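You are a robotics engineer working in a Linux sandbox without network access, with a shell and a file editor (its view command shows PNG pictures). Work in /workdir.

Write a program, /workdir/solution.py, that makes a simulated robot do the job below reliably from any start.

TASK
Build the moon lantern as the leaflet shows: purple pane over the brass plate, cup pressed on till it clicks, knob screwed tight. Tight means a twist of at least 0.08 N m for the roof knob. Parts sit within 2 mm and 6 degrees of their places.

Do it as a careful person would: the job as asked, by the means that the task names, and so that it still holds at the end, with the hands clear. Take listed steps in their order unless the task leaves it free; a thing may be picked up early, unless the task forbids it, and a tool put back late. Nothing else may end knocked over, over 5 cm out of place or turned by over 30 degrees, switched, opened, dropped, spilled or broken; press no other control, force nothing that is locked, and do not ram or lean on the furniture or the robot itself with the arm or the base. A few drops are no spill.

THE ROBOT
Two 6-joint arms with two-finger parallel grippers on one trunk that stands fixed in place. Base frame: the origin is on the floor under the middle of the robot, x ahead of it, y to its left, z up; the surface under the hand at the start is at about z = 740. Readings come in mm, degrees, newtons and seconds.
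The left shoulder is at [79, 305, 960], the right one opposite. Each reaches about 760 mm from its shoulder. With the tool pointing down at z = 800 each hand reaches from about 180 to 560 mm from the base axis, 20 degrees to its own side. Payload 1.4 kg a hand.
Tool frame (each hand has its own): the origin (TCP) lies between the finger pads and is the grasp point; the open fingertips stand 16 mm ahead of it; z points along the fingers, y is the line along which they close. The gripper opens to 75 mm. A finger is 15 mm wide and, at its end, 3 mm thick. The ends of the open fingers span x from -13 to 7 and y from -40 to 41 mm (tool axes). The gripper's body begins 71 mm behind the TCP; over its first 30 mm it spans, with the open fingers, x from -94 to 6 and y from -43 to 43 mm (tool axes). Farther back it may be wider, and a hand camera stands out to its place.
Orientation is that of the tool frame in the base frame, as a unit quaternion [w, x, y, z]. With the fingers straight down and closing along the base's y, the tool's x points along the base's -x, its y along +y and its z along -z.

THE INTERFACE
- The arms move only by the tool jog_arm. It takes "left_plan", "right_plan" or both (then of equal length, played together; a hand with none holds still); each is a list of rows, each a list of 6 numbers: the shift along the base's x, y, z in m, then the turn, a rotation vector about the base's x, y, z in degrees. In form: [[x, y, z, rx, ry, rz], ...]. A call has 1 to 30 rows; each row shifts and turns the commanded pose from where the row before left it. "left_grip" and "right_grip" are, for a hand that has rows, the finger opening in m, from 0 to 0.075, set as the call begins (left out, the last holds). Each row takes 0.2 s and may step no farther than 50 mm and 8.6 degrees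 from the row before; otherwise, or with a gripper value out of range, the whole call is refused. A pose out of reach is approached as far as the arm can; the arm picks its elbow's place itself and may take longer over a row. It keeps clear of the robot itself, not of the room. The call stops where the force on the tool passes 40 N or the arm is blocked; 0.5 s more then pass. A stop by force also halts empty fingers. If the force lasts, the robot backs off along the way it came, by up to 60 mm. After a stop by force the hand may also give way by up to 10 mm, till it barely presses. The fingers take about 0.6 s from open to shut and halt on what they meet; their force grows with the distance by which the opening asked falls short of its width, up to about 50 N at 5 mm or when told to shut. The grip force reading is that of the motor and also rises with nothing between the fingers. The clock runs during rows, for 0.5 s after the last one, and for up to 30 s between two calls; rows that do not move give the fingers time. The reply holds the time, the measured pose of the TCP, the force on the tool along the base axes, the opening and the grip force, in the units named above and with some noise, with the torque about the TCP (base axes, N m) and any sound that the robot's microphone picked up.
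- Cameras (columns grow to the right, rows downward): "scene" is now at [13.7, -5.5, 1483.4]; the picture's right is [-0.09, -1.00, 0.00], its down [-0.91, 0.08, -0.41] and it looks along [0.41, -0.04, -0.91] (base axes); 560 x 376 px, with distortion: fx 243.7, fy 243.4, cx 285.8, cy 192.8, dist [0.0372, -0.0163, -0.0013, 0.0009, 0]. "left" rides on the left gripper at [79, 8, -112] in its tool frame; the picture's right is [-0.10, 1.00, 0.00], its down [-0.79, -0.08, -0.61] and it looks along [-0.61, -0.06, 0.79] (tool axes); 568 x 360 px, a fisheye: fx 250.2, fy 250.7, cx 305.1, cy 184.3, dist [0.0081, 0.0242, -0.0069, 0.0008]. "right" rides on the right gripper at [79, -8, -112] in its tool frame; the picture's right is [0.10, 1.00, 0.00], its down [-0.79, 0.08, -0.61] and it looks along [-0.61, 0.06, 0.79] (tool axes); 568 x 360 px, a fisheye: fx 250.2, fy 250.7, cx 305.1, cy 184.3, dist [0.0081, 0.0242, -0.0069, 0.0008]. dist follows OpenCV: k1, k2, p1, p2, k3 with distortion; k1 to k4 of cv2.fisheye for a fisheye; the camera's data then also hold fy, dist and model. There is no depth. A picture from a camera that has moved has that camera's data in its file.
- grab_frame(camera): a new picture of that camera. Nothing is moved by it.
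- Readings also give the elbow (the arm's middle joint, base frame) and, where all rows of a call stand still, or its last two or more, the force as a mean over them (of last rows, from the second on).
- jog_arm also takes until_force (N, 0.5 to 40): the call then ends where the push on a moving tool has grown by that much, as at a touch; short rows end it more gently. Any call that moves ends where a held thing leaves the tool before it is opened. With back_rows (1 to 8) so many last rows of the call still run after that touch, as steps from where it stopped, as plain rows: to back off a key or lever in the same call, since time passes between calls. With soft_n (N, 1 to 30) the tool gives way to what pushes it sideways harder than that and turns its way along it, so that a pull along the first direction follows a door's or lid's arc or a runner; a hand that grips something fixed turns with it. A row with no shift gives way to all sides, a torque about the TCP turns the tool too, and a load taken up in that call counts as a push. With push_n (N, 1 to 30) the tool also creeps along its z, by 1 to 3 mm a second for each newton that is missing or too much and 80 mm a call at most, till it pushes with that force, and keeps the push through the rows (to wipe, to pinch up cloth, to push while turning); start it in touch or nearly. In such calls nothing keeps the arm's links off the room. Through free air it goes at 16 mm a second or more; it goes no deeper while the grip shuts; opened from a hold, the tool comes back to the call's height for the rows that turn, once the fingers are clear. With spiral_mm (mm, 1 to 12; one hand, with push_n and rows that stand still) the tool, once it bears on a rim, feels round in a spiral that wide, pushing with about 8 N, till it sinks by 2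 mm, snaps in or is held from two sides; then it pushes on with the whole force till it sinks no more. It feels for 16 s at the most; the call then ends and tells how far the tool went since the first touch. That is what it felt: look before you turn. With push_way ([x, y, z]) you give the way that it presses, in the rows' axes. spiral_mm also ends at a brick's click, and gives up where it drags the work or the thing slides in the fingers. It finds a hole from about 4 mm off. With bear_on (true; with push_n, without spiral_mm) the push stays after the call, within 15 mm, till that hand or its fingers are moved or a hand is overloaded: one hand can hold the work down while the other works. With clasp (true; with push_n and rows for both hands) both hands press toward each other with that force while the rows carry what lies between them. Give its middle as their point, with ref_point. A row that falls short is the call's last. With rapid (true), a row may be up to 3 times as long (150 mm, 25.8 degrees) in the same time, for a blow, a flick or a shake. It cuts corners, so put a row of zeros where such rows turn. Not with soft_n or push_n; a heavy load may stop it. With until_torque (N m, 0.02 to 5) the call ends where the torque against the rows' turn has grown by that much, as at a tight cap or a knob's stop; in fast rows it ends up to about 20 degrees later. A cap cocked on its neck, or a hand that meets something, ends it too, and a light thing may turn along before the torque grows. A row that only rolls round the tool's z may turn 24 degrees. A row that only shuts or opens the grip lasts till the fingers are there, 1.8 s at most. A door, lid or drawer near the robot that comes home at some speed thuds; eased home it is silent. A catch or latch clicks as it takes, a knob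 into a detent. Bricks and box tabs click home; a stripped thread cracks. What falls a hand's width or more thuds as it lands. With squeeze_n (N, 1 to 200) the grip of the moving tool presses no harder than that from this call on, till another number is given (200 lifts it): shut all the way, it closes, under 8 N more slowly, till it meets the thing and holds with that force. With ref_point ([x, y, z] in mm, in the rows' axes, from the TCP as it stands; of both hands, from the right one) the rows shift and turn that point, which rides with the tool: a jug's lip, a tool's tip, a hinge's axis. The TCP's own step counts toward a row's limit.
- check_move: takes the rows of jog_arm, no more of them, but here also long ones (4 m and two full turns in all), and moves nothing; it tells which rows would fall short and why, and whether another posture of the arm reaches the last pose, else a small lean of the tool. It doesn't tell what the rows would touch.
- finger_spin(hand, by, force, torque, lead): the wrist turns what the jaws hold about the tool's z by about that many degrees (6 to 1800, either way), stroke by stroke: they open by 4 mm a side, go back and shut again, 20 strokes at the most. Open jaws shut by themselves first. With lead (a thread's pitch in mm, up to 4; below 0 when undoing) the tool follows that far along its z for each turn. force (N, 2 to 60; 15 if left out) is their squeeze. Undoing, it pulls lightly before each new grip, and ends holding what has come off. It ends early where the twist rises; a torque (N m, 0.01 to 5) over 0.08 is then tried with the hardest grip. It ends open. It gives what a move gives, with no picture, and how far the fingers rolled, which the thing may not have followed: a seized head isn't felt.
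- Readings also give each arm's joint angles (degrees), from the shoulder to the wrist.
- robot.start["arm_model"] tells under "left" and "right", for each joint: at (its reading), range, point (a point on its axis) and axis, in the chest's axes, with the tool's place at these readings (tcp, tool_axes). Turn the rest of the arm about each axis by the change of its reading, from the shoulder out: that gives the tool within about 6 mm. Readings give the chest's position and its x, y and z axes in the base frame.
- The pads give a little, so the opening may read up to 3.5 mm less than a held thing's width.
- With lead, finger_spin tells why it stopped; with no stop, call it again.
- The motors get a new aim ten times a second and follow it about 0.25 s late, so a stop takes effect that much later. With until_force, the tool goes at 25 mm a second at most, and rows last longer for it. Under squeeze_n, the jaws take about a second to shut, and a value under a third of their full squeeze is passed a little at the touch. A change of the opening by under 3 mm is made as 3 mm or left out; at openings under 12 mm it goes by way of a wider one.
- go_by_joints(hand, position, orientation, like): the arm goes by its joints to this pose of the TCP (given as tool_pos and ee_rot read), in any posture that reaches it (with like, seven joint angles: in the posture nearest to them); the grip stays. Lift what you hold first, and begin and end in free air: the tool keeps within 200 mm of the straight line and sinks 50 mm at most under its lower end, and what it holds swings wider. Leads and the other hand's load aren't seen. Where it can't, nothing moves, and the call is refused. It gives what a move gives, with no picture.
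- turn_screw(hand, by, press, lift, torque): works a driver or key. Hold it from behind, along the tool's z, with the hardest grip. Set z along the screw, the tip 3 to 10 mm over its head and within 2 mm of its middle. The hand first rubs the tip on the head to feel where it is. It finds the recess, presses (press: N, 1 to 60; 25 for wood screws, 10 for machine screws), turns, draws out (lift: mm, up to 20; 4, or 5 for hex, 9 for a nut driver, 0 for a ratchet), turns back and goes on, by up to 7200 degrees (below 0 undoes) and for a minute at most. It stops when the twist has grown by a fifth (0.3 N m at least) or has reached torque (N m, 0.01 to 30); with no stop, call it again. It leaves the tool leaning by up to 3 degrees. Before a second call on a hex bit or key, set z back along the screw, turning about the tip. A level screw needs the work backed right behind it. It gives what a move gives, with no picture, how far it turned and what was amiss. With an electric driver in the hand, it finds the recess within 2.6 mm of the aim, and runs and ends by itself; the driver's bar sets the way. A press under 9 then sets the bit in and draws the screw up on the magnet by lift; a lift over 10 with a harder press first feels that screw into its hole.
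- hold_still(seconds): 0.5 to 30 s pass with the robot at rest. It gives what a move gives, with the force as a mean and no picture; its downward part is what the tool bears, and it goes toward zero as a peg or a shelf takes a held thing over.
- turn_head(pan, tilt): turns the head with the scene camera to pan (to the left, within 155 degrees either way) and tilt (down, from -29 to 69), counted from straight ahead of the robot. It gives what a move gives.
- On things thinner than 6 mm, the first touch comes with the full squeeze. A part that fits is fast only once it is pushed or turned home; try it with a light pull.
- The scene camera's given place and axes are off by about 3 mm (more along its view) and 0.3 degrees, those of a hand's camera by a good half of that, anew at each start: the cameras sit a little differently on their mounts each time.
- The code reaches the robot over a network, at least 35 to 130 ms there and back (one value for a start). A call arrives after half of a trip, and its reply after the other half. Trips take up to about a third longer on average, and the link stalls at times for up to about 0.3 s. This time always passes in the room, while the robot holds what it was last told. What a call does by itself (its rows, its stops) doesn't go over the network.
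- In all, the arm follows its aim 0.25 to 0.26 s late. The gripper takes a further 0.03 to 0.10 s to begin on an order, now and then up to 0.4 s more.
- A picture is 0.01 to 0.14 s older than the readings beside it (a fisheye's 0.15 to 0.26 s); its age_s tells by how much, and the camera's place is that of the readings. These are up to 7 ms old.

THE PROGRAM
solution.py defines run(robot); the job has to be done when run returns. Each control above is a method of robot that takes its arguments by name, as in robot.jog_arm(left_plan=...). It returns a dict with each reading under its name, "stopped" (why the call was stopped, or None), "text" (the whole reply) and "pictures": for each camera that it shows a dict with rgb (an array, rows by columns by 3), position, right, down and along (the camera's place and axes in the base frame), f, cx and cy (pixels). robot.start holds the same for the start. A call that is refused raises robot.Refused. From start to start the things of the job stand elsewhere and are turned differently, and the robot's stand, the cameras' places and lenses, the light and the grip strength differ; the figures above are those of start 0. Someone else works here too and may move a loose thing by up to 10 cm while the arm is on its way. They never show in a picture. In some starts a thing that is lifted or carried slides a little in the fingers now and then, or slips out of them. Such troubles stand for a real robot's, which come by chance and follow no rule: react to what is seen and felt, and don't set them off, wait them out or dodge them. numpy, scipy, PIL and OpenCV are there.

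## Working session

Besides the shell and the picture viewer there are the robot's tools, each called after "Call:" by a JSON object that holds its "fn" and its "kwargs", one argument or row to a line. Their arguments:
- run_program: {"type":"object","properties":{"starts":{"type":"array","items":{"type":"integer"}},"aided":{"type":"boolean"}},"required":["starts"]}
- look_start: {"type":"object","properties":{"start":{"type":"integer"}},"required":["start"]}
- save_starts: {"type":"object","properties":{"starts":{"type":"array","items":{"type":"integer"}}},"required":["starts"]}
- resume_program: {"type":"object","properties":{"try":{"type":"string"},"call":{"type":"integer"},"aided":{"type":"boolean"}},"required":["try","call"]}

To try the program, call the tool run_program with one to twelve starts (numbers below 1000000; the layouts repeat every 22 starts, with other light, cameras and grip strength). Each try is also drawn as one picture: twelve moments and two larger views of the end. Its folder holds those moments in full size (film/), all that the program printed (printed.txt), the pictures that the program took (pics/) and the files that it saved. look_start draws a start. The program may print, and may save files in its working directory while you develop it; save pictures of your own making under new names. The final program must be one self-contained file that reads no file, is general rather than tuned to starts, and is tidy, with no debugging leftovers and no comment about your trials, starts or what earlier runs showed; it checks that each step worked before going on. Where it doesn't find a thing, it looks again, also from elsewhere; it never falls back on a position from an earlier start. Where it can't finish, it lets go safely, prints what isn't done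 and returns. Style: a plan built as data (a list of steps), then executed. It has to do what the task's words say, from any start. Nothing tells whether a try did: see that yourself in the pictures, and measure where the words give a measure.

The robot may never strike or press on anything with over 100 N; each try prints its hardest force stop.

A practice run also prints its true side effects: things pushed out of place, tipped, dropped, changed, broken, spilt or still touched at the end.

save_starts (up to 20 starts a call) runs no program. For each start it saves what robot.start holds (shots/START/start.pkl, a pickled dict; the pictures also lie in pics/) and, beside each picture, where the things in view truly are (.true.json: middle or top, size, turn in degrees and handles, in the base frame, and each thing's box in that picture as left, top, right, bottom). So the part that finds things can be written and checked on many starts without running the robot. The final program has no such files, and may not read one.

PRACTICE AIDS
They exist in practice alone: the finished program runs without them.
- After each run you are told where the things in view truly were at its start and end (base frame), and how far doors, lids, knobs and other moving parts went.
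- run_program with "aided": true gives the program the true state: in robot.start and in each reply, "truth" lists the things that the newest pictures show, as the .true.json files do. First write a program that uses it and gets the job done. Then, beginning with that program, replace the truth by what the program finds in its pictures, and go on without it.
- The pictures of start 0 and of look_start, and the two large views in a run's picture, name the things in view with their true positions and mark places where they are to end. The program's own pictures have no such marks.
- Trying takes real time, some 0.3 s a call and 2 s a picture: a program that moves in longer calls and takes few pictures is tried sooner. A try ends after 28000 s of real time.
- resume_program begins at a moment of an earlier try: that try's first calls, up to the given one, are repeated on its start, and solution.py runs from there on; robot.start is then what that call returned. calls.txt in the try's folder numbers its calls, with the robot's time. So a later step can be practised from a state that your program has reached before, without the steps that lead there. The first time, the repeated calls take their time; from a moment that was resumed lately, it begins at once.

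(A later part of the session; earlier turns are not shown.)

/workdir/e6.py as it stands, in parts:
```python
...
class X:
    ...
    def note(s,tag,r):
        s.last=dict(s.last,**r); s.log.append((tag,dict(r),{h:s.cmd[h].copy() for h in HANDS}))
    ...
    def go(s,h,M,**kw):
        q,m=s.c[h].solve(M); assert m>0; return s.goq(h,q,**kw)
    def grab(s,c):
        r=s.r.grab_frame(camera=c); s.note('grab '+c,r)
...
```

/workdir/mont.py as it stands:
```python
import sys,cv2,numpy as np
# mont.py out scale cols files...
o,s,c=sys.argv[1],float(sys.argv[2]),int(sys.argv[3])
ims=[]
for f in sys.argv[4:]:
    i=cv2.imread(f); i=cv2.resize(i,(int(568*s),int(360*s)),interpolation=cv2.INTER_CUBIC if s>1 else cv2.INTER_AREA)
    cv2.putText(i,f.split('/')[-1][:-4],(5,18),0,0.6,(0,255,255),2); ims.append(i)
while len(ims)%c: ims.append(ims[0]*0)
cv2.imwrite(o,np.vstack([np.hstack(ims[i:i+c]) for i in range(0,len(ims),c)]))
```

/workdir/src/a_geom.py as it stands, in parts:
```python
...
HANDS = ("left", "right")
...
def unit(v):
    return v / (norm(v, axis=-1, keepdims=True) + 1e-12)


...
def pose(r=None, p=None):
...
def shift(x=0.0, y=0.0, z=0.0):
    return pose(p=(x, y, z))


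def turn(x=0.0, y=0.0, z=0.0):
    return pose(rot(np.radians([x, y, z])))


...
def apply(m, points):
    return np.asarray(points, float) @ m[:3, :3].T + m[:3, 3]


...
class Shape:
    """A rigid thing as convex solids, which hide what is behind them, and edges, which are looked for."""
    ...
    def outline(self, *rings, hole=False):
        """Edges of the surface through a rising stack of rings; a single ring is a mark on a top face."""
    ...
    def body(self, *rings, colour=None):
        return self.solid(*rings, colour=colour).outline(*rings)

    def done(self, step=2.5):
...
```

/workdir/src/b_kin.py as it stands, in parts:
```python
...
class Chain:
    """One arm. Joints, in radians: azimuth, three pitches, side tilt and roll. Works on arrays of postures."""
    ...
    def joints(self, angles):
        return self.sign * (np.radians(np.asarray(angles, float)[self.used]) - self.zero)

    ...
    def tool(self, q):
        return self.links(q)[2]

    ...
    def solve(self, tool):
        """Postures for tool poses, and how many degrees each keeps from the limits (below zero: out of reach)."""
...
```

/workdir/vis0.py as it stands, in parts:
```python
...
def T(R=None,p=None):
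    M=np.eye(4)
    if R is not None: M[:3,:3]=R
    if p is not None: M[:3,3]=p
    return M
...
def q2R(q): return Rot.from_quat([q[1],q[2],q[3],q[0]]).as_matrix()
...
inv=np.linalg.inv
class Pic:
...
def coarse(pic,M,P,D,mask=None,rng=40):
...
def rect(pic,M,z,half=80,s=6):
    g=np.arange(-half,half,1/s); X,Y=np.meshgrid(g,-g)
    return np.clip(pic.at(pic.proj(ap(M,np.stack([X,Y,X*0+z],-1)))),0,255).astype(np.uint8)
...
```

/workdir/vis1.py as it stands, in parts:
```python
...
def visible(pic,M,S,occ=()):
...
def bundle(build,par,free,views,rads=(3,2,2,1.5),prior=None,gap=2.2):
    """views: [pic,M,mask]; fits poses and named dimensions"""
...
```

View /workdir/runs/006_start0/film.png

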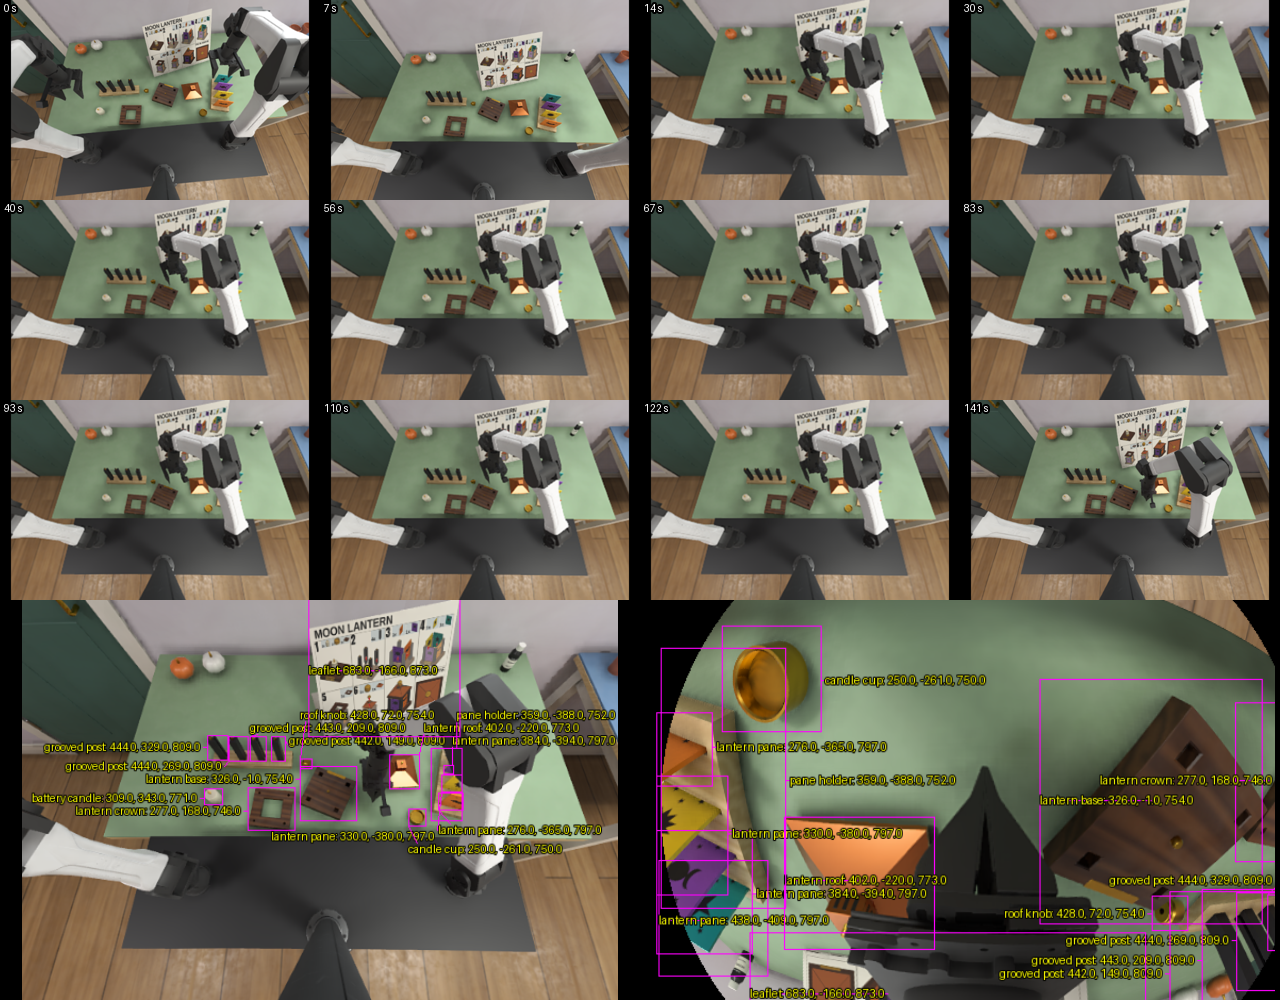

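```bash
cd /workdir; grep -o "stopped in row.*" runs/006_start0/printed.txt; cat > t2.py <<'EOF'
from vis1 import *
from vis0 import coarse
exec(open('src/b_kin.py').read())
L=pickle.load(open('runs/006_start0/log.pkl','rb')); h='right'; c=Chain(L[0][1],h)
def base():
    S=Shape().body(rect(132,132,0),rect(132,132,20))
    for x in(-45,45):
        for y in(-45,45): S.outline(rect(14,14,20,x,y))
    return S
S=base().done(); rows=[]; Mp=None
for k,(t,r,cmd) in enumerate(L):
    if t=='go right': last=r
    if t!='grab right': continue
    tr=[x for x in r['truth'] if x['name']=='lantern base'][0]
    d=r['pictures'][h]; p=Pic(d); W=shift(*tr['centre'][:2],740)@turn(z=tr['yaw'])
    if not rows: print({k:v for k,v in d.items() if k!='rgb'})
    M=inv(p.T)@W
    if Mp is None or Mp[1]!=tr['centre']:
        i,_,_=visible(p,M,S); M=coarse(p,M,S.points[i],S.along[i]); rads=(8,5,3,2,2)
    else: M=inv(p.T)@Mp[0]; rads=(5,3,2,2)
    p.im=(510*(p.rgb/255)**2.2).astype(np.float32)
    import io,contextlib
    v=[[p,M,None]]
    with contextlib.redirect_stdout(io.StringIO()): bundle(base,{},[],v,rads=rads)
    M=v[0][1]; Mp=(p.T@M,tr['centre'])
    rows.append((k,cmd[h],c.joints(last[h+'_joint angles']),p.T,M,tr['centre'],last))
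pickle.dump(rows,open('t2.pkl','wb'))
print([(r[0],r[5][0]) for r in rows[:20]])
EOF
python t2.py
cat > t3.py <<'EOF'
from vis1 import *
exec(open('src/b_kin.py').read())
np.set_printoptions(precision=2,suppress=True,linewidth=200)
L=pickle.load(open('runs/006_start0/log.pkl','rb')); h='right'; c=Chain(L[0][1],h)
rows=pickle.load(open('t2.pkl','rb'))
mount=np.mean([inv(pose(q2R(r[6][h+'_ee_rot']),r[6][h+'_tool_pos']))@r[3] for r in rows],0); u,_,v=np.linalg.svd(mount[:3,:3]); mount[:3,:3]=u@v; print(mount.round(4).tolist())
G=np.array([[x,y,20] for x in(-60,60) for y in(-60,60)])
for j in range(6):
    R=rows[17*j:17*j+17]; R=[r for r in R if r[5]==R[-1][5]]; r0=R[0]; q0=c.solve(r0[3]@inv(mount))[0]; W=r0[3]@r0[4]; print('joint',j)
    for r in R:
        qr=c.solve(r[3]@inv(mount))[0]
        def f(x):
            q=qr.copy(); q[j]+=x[0]; return (unit(apply(inv(c.tool(q)@mount)@W,G))-unit(apply(r[4],G))).ravel()*250
        s=least_squares(f,[0.]); print('cmd %.2f read %.2f true-read %.2f lag %.2f res %.2f'%(*np.degrees([r[1][j]-r0[1][j],qr[j]-q0[j],s.x[0],qr[j]-r[1][j]]),np.abs(s.fun).max()),np.degrees(qr-q0))
EOF
python t3.py
```

```text
stopped in row 14 (right hand): the force on the tool changed by as much as was asked; the commanded pose now lies on the row's line, as far along as the tool got ["stopped in row 14 (right hand): the force on the tool changed by as much as was asked; the commanded pose now lies on the row's line, as far along as the tool got"]
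{'position': array([318.2, -92.4, 952.9]), 'right': array([-0.4503,  0.8928,  0.0109]), 'down': array([0.7122, 0.3517, 0.6075]), 'along': array([ 0.5386,  0.2813, -0.7942]), 'f': 250.2, 'cx': 305.1, 'cy': 184.3, 'fy': 250.7, 'dist': array([ 0.0081,  0.0242, -0.0069,  0.0008]), 'model': 'fisheye', 'age_s': 0.214}
[(13, 326.0), (15, 326.0), (17, 326.0), (19, 326.0), (21, 326.0), (23, 326.0), (25, 326.0), (27, 326.0), (29, 326.0), (31, 326.0), (33, 326.0), (35, 326.0), (37, 326.0), (39, 326.0), (41, 326.0), (43, 326.0), (45, 326.0), (51, 326.0), (53, 326.0), (55, 326.0)]
[[0.0994, -0.7861, -0.6101, 78.4614], [0.995, 0.0786, 0.0609, -7.0186], [0.0, -0.6131, 0.79, -112.4503], [0.0, 0.0, 0.0, 1.0]]
joint 0
cmd 0.00 read 0.00 true-read 0.00 lag -0.50 res 0.00 [0. 0. 0. 0. 0. 0.]
cmd -1.20 read -0.35 true-read 0.48 lag 0.35 res 0.34 [-0.35 -0.1   0.12 -0.09  0.02  0.  ]
cmd -1.00 read -0.31 true-read 0.43 lag 0.19 res 0.39 [-0.31 -0.09  0.1  -0.11  0.02  0.08]
cmd -1.20 read -0.35 true-read 0.46 lag 0.36 res 0.25 [-0.35 -0.06  0.01 -0.09  0.02  0.1 ]
cmd -1.40 read -0.40 true-read 0.52 lag 0.50 res 0.10 [-0.4  -0.   -0.07 -0.12  0.01  0.07]
cmd -1.60 read -0.57 true-read 0.62 lag 0.53 res 0.18 [-0.57  0.   -0.07 -0.11  0.03  0.07]
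cmd -1.80 read -0.77 true-read 0.63 lag 0.53 res 0.29 [-0.77 -0.02 -0.04 -0.13  0.04  0.05]
cmd -2.10 read -1.14 true-read 0.68 lag 0.47 res 0.40 [-1.14 -0.01 -0.06 -0.13  0.04  0.  ]
cmd -2.40 read -1.44 true-read 0.70 lag 0.46 res 0.42 [-1.44  0.01 -0.06 -0.14  0.03  0.  ]
cmd -1.20 read -1.06 true-read 0.31 lag -0.36 res 1.59 [-1.06  0.   -0.14 -0.13  0.02  0.06]
cmd -1.40 read -1.06 true-read 0.31 lag -0.16 res 1.70 [-1.06 -0.02 -0.12 -0.16  0.02  0.05]
cmd -1.20 read -1.06 true-read 0.31 lag -0.36 res 1.73 [-1.06 -0.01 -0.11 -0.18  0.02  0.05]
cmd -1.00 read -1.02 true-read 0.28 lag -0.52 res 1.50 [-1.02  0.01 -0.14 -0.21  0.03  0.06]
cmd -0.80 read -0.85 true-read 0.26 lag -0.55 res 1.80 [-0.85  0.04 -0.14 -0.22  0.03  0.08]
cmd -0.60 read -0.57 true-read 0.02 lag -0.47 res 0.33 [-0.57  0.07 -0.18 -0.2   0.03  0.06]
cmd -0.30 read -0.30 true-read 0.03 lag -0.50 res 0.09 [-0.3   0.   -0.06 -0.29  0.03  0.1 ]
cmd 0.00 read 0.06 true-read 0.01 lag -0.44 res 0.61 [ 0.06  0.11 -0.29 -0.16  0.04  0.11]
joint 1
cmd 0.00 read 0.00 true-read 0.00 lag -1.27 res 0.00 [0. 0. 0. 0. 0. 0.]
cmd -2.10 read -0.11 true-read 0.20 lag 0.72 res 0.71 [-0.04 -0.11 -0.09 -0.03  0.05 -0.01]
cmd -2.80 read -0.14 true-read 0.14 lag 1.39 res 0.84 [-0.05 -0.14 -0.12  0.11  0.06 -0.02]
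cmd -3.00 read -0.23 true-read 0.29 lag 1.50 res 0.55 [-0.04 -0.23 -0.12  0.04  0.03  0.  ]
cmd -3.20 read -0.25 true-read 0.26 lag 1.68 res 0.58 [-0.04 -0.25 -0.1   0.05  0.03  0.01]
cmd -3.40 read -0.29 true-read 0.24 lag 1.85 res 0.40 [-0.03 -0.29 -0.09  0.08  0.03  0.01]
cmd -3.60 read -0.30 true-read 0.29 lag 2.03 res 0.17 [ 0.03 -0.3  -0.14  0.05  0.08  0.03]
cmd -3.90 read -0.60 true-read 0.49 lag 2.04 res 0.90 [-0.06 -0.6  -0.17 -0.03  0.08 -0.01]
cmd -4.20 read -0.68 true-read 0.26 lag 2.25 res 0.73 [-0.07 -0.68 -0.14  0.01  0.07  0.01]
cmd -2.10 read -0.58 true-read 0.16 lag 0.25 res 0.37 [ 0.01 -0.58 -0.12 -0.09  0.06  0.03]
cmd -1.40 read -0.52 true-read 0.11 lag -0.39 res 0.40 [-0.01 -0.52 -0.15 -0.06  0.05  0.03]
cmd -1.20 read -0.50 true-read 0.14 lag -0.57 res 0.71 [-0.03 -0.5  -0.16 -0.12  0.06  0.03]
cmd -1.00 read -0.50 true-read 0.17 lag -0.77 res 0.79 [-0.01 -0.5  -0.17 -0.16  0.06  0.04]
cmd -0.80 read -0.52 true-read 0.10 lag -0.99 res 0.62 [-0.09 -0.52 -0.07 -0.27  0.    0.02]
cmd -0.60 read -0.50 true-read 0.07 lag -1.17 res 0.49 [-0.04 -0.5  -0.07 -0.26  0.05  0.04]
cmd -0.30 read -0.47 true-read 0.03 lag -1.44 res 0.16 [-0.03 -0.47 -0.07 -0.23  0.02  0.04]
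cmd 0.00 read -0.41 true-read 0.07 lag -1.68 res 0.55 [-0.02 -0.41 -0.11 -0.3   0.02  0.04]
joint 2
cmd 0.00 read 0.00 true-read 0.00 lag -0.40 res 0.00 [0. 0. 0. 0. 0. 0.]
cmd -1.80 read -0.27 true-read 0.36 lag 1.13 res 0.70 [-0.06 -0.08 -0.27  0.01  0.03 -0.02]
cmd -2.20 read -0.54 true-read 0.21 lag 1.26 res 0.48 [-0.03 -0.08 -0.54 -0.05  0.04 -0.01]
cmd -2.40 read -1.01 true-read 0.16 lag 0.99 res 0.49 [-0.04 -0.16 -1.01 -0.    0.05 -0.02]
cmd -2.60 read -1.29 true-read 0.09 lag 0.91 res 0.81 [-0.09 -0.11 -1.29 -0.08  0.   -0.04]
cmd -2.80 read -1.46 true-read 0.21 lag 0.94 res 0.57 [-0.07 -0.12 -1.46 -0.03  0.   -0.03]
cmd -3.00 read -1.43 true-read 0.03 lag 1.17 res 0.80 [-0.08 -0.16 -1.43 -0.05  0.02 -0.03]
cmd -3.30 read -2.10 true-read 0.46 lag 0.80 res 0.67 [-0.06 -0.13 -2.1  -0.06  0.01 -0.01]
cmd -3.60 read -2.16 true-read 0.04 lag 1.04 res 1.35 [ 0.01 -0.13 -2.16 -0.1   0.08  0.02]
cmd -1.80 read -1.67 true-read -0.42 lag -0.27 res 1.60 [-0.07 -0.1  -1.67 -0.16  0.   -0.01]
cmd -1.40 read -1.33 true-read 0.02 lag -0.33 res 1.68 [-0.1  -0.12 -1.33 -0.14  0.01  0.  ]
cmd -1.20 read -1.17 true-read 0.05 lag -0.38 res 0.73 [-0.1  -0.13 -1.17 -0.15  0.01  0.01]
cmd -1.00 read -0.39 true-read 0.05 lag 0.21 res 0.25 [-0.04 -0.12 -0.39 -0.17  0.02 -0.  ]
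cmd -0.80 read -0.40 true-read 0.06 lag -0.00 res 0.12 [-0.   -0.12 -0.4  -0.18  0.03  0.01]
cmd -0.60 read -0.40 true-read 0.01 lag -0.20 res 0.19 [-0.04 -0.11 -0.4  -0.1   0.03 -0.  ]
cmd -0.30 read -0.26 true-read -0.00 lag -0.37 res 0.37 [-0.09 -0.1  -0.26 -0.12 -0.01  0.01]
cmd 0.00 read 0.11 true-read -0.36 lag -0.29 res 0.08 [-0.04 -0.1   0.11 -0.1  -0.    0.04]
joint 3
cmd 0.00 read 0.00 true-read 0.00 lag -1.20 res 0.00 [0. 0. 0. 0. 0. 0.]
cmd -1.70 read -0.34 true-read 0.39 lag 0.16 res 1.04 [ 0.06 -0.04  0.09 -0.34  0.02 -0.  ]
cmd -2.00 read -0.34 true-read 0.33 lag 0.46 res 0.83 [ 0.02 -0.04  0.14 -0.34  0.02 -0.01]
cmd -2.20 read -0.38 true-read 0.36 lag 0.63 res 1.10 [ 0.04 -0.03  0.13 -0.38  0.03  0.  ]
cmd -2.40 read -0.33 true-read 0.32 lag 0.87 res 0.68 [-0.01 -0.04  0.13 -0.33  0.03 -0.01]
cmd -2.60 read -1.13 true-read 0.69 lag 0.27 res 0.33 [ 0.02 -0.    0.11 -1.13  0.02  0.02]
cmd -2.80 read -1.19 true-read 0.38 lag 0.41 res 1.27 [ 0.04 -0.01  0.16 -1.19  0.02  0.02]
cmd -3.10 read -1.20 true-read 0.39 lag 0.70 res 1.19 [ 0.04 -0.02  0.16 -1.2   0.04  0.02]
cmd -3.40 read -2.00 true-read 0.64 lag 0.20 res 0.46 [ 0.03 -0.07  0.23 -2.    0.03  0.01]
cmd -1.70 read -1.68 true-read -0.02 lag -1.18 res 1.09 [ 0.08 -0.04  0.21 -1.68  0.04  0.02]
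cmd -1.40 read -1.33 true-read -0.01 lag -1.12 res 0.50 [ 0.01 -0.01  0.18 -1.33  0.02  0.01]
cmd -1.20 read -1.17 true-read -0.12 lag -1.17 res 0.62 [ 0.07 -0.02  0.24 -1.17  0.03  0.04]
cmd -1.00 read -0.85 true-read -0.16 lag -1.05 res 0.36 [ 0.01  0.03  0.15 -0.85  0.02 -0.  ]
cmd -0.80 read -0.75 true-read 0.17 lag -1.15 res 0.69 [-0.03  0.04  0.14 -0.75  0.02 -0.01]
cmd -0.60 read -0.49 true-read -0.04 lag -1.09 res 1.17 [ 0.03 -0.01  0.23 -0.49  0.02  0.05]
cmd -0.30 read -0.01 true-read -0.15 lag -0.91 res 1.06 [ 0.01  0.02  0.18 -0.01  0.01 -0.  ]
cmd 0.00 read 0.01 true-read 0.13 lag -1.19 res 0.83 [-0.02 -0.    0.2   0.01  0.02  0.  ]
joint 4
cmd 0.00 read 0.00 true-read 0.00 lag -0.82 res 0.00 [0. 0. 0. 0. 0. 0.]
cmd -1.50 read -0.19 true-read 0.36 lag 0.50 res 0.98 [ 0.09 -0.02  0.   -0.04 -0.19  0.04]
cmd -1.60 read -0.22 true-read 0.28 lag 0.56 res 1.43 [ 0.06 -0.03  0.03 -0.09 -0.22  0.04]
cmd -1.80 read -0.22 true-read 0.37 lag 0.76 res 1.21 [ 0.11 -0.02  0.03 -0.07 -0.22  0.04]
cmd -2.00 read -0.41 true-read 0.25 lag 0.77 res 1.39 [-0.03  0.01 -0.02  0.03 -0.41  0.  ]
cmd -2.20 read -0.42 true-read 0.22 lag 0.96 res 1.72 [-0.03  0.01 -0.02  0.02 -0.42  0.  ]
cmd -2.40 read -0.42 true-read 0.33 lag 1.16 res 1.74 [ 0.04  0.01 -0.05  0.04 -0.42  0.02]
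cmd -2.70 read -0.69 true-read 0.44 lag 1.20 res 2.13 [ 0.07  0.    0.    0.03 -0.69  0.04]
cmd -3.00 read -1.05 true-read 0.49 lag 1.14 res 0.82 [ 0.03  0.02 -0.    0.01 -1.05  0.04]
cmd -1.50 read -1.00 true-read 0.22 lag -0.32 res 0.98 [-0.02  0.02 -0.09 -0.03 -1.    0.06]
cmd -1.40 read -1.00 true-read 0.21 lag -0.42 res 0.79 [-0.06 -0.01 -0.02 -0.05 -1.    0.05]
cmd -1.20 read -0.91 true-read 0.26 lag -0.53 res 0.12 [ 0.04  0.01 -0.05  0.04 -0.91  0.02]
cmd -1.00 read -0.90 true-read 0.18 lag -0.72 res 0.27 [-0.01 -0.   -0.03  0.03 -0.9   0.02]
cmd -0.80 read -0.90 true-read 0.14 lag -0.92 res 0.44 [-0.04  0.01 -0.05  0.   -0.9   0.01]
cmd -0.60 read -0.45 true-read -0.16 lag -0.67 res 0.23 [ 0.01 -0.05  0.05 -0.06 -0.45  0.02]
cmd -0.30 read -0.40 true-read 0.05 lag -0.92 res 0.97 [-0.03 -0.07  0.08 -0.02 -0.4   0.01]
cmd 0.00 read 0.10 true-read 0.12 lag -0.72 res 0.29 [ 0.12 -0.   -0.04  0.01  0.1   0.03]
joint 5
cmd 0.00 read 0.00 true-read 0.00 lag -0.90 res 0.00 [0. 0. 0. 0. 0. 0.]
cmd -1.60 read -0.09 true-read 0.13 lag 0.61 res 1.03 [ 0.07  0.   -0.01  0.1   0.06 -0.09]
cmd -1.80 read -0.13 true-read -0.02 lag 0.77 res 0.74 [ 0.01  0.   -0.03  0.03  0.   -0.13]
cmd -2.00 read -0.38 true-read 0.40 lag 0.72 res 0.88 [ 0.09  0.03  0.01  0.06  0.06 -0.38]
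cmd -2.20 read -0.43 true-read 0.36 lag 0.87 res 1.40 [ 0.09  0.02  0.01  0.07  0.06 -0.43]
cmd -2.40 read -0.87 true-read 0.47 lag 0.64 res 0.40 [ 0.   -0.02  0.01  0.05  0.01 -0.87]
cmd -2.60 read -0.97 true-read 0.27 lag 0.73 res 1.08 [-0.   -0.02  0.01  0.04  0.01 -0.97]
cmd -2.90 read -1.26 true-read 0.50 lag 0.74 res 1.97 [ 0.08 -0.01  0.02  0.09  0.05 -1.26]
cmd -3.20 read -1.32 true-read 0.45 lag 0.98 res 2.08 [ 0.06 -0.    0.01  0.1   0.04 -1.32]
cmd -1.60 read -1.25 true-read 0.20 lag -0.55 res 1.28 [-0.03 -0.03  0.03  0.04 -0.01 -1.25]
cmd -1.40 read -0.84 true-read 0.01 lag -0.34 res 1.87 [ 0.11  0.02 -0.03  0.12  0.06 -0.84]
cmd -1.20 read -0.74 true-read 0.31 lag -0.44 res 1.65 [ 0.1   0.03 -0.05  0.13  0.06 -0.74]
cmd -1.00 read -0.72 true-read 0.27 lag -0.62 res 1.21 [ 0.12  0.03 -0.05  0.07  0.06 -0.72]
cmd -0.80 read -0.49 true-read 0.05 lag -0.59 res 1.00 [ 0.02 -0.08  0.05 -0.05 -0.   -0.49]
cmd -0.60 read -0.47 true-read 0.06 lag -0.77 res 0.77 [ 0.03 -0.06  0.03 -0.04 -0.   -0.47]
cmd -0.30 read -0.03 true-read -0.03 lag -0.63 res 1.19 [ 0.09 -0.06  0.07 -0.03  0.05 -0.03]
cmd 0.00 read 0.15 true-read -0.18 lag -0.75 res 0.53 [-0.03 -0.04  0.02 -0.04 -0.    0.15]
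```

```bash
cd /workdir
python mont.py v/a.png 0.68 4 $(for i in 1 2 3 4 5 6 7 8 9 10 11 12 13 14 15 16 17 18 19 20; do echo shots/$i/pics/000_scene.png; done)
python - <<'EOF'
import cv2,numpy as np
a=cv2.imread('/workdir/runs/005_start0/pics/189_right.png'); b=cv2.imread('/workdir/runs/005_start0/pics/058_left.png'); c=cv2.imread('/workdir/runs/003_start0/pics/011_right.png'); d=cv2.imread('/workdir/runs/005_start0/pics/158_right.png')
g=lambda i,x,y,s: (255*(cv2.resize(i[y:y+s,x:x+s],(700,700),interpolation=cv2.INTER_CUBIC)/255)**.6).astype(np.uint8)
cv2.imwrite('/workdir/v/b.png',np.vstack([np.hstack([g(a,240,50,180),g(b,260,90,100)]),np.hstack([g(c,220,10,210),g(d,220,40,200)])]))
EOF
```

```text
(no output)
```

View /workdir/v/a.png

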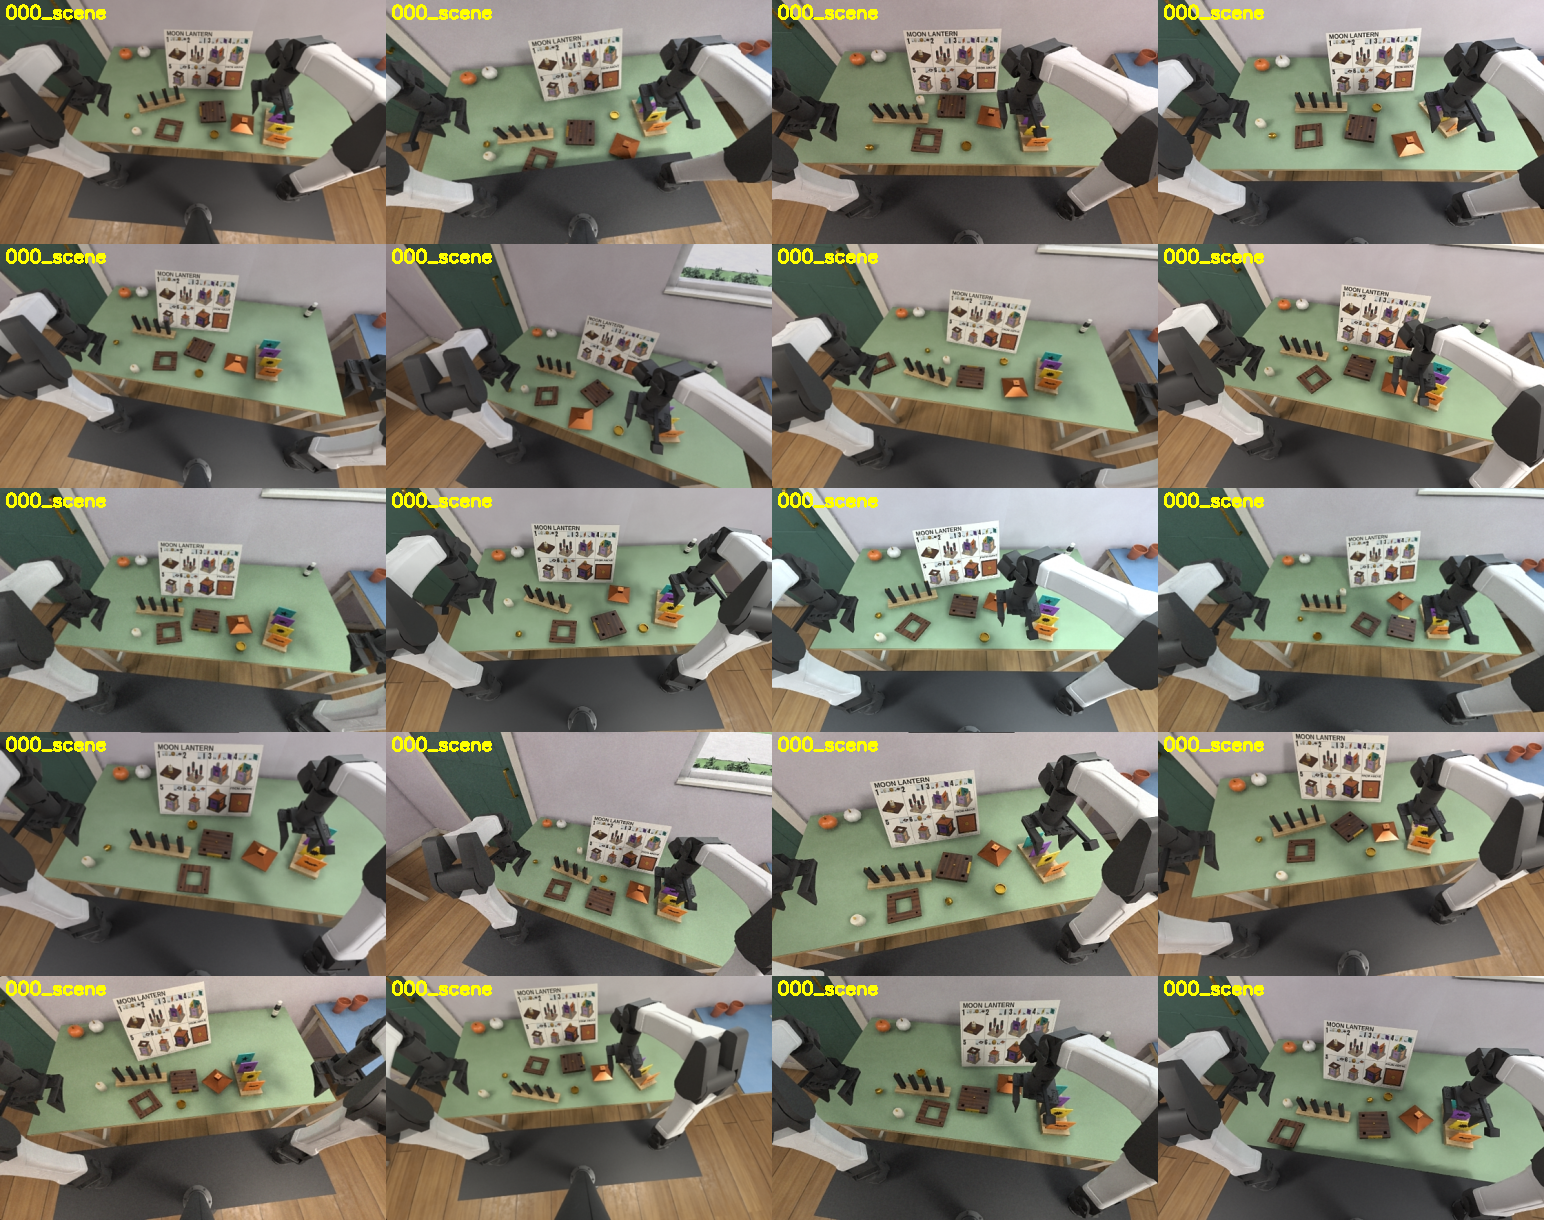

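View /workdir/v/b.png

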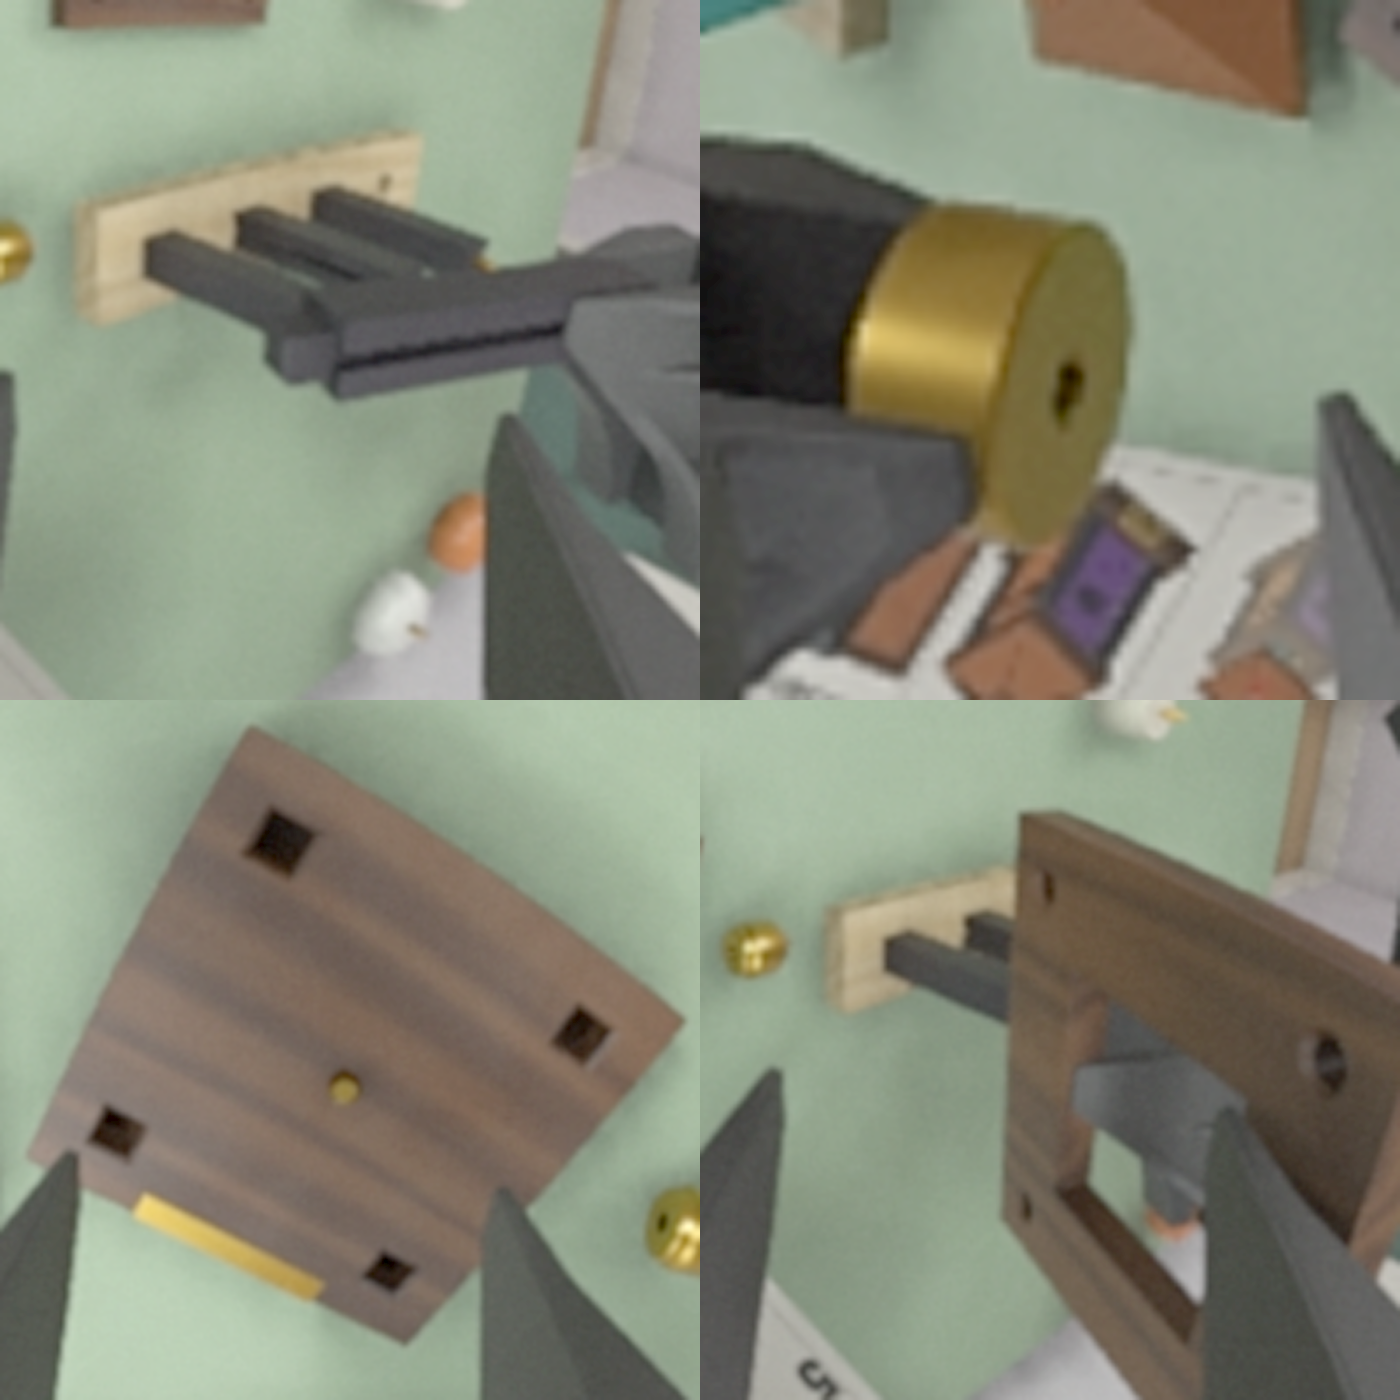

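```bash
cd /workdir; sed '/^def main/,$d' e6.py > e7.py; cat >> e7.py <<'EOF'
def main(x):
    D=turn(y=180); park={'left':shift(130,560,1000)@turn(z=70)@D,'right':shift(130,-560,1000)@turn(z=-70)@D}
    for h in HANDS: x.go(h,park[h])
    x.note('head',x.r.turn_head(pan=0,tilt=62)); x.grab('scene')
    for h,s in (('left',1),('right',-1)):
        x.go(h,shift(380,s*330,980)@turn(y=170),rest=2); x.grab(h)
        x.go(h,shift(480,s*300,930)@turn(y=160),rest=2); x.grab(h)
        x.go(h,shift(440,s*80,930)@turn(z=-s*40)@turn(y=160),rest=2); x.grab(h)
        x.go(h,shift(380,s*330,980)@turn(y=170)); x.go(h,park[h])
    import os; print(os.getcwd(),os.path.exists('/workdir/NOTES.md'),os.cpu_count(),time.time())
EOF
cat src/a_geom.py src/b_kin.py e7.py > solution.py
```

```text
(no output)
```

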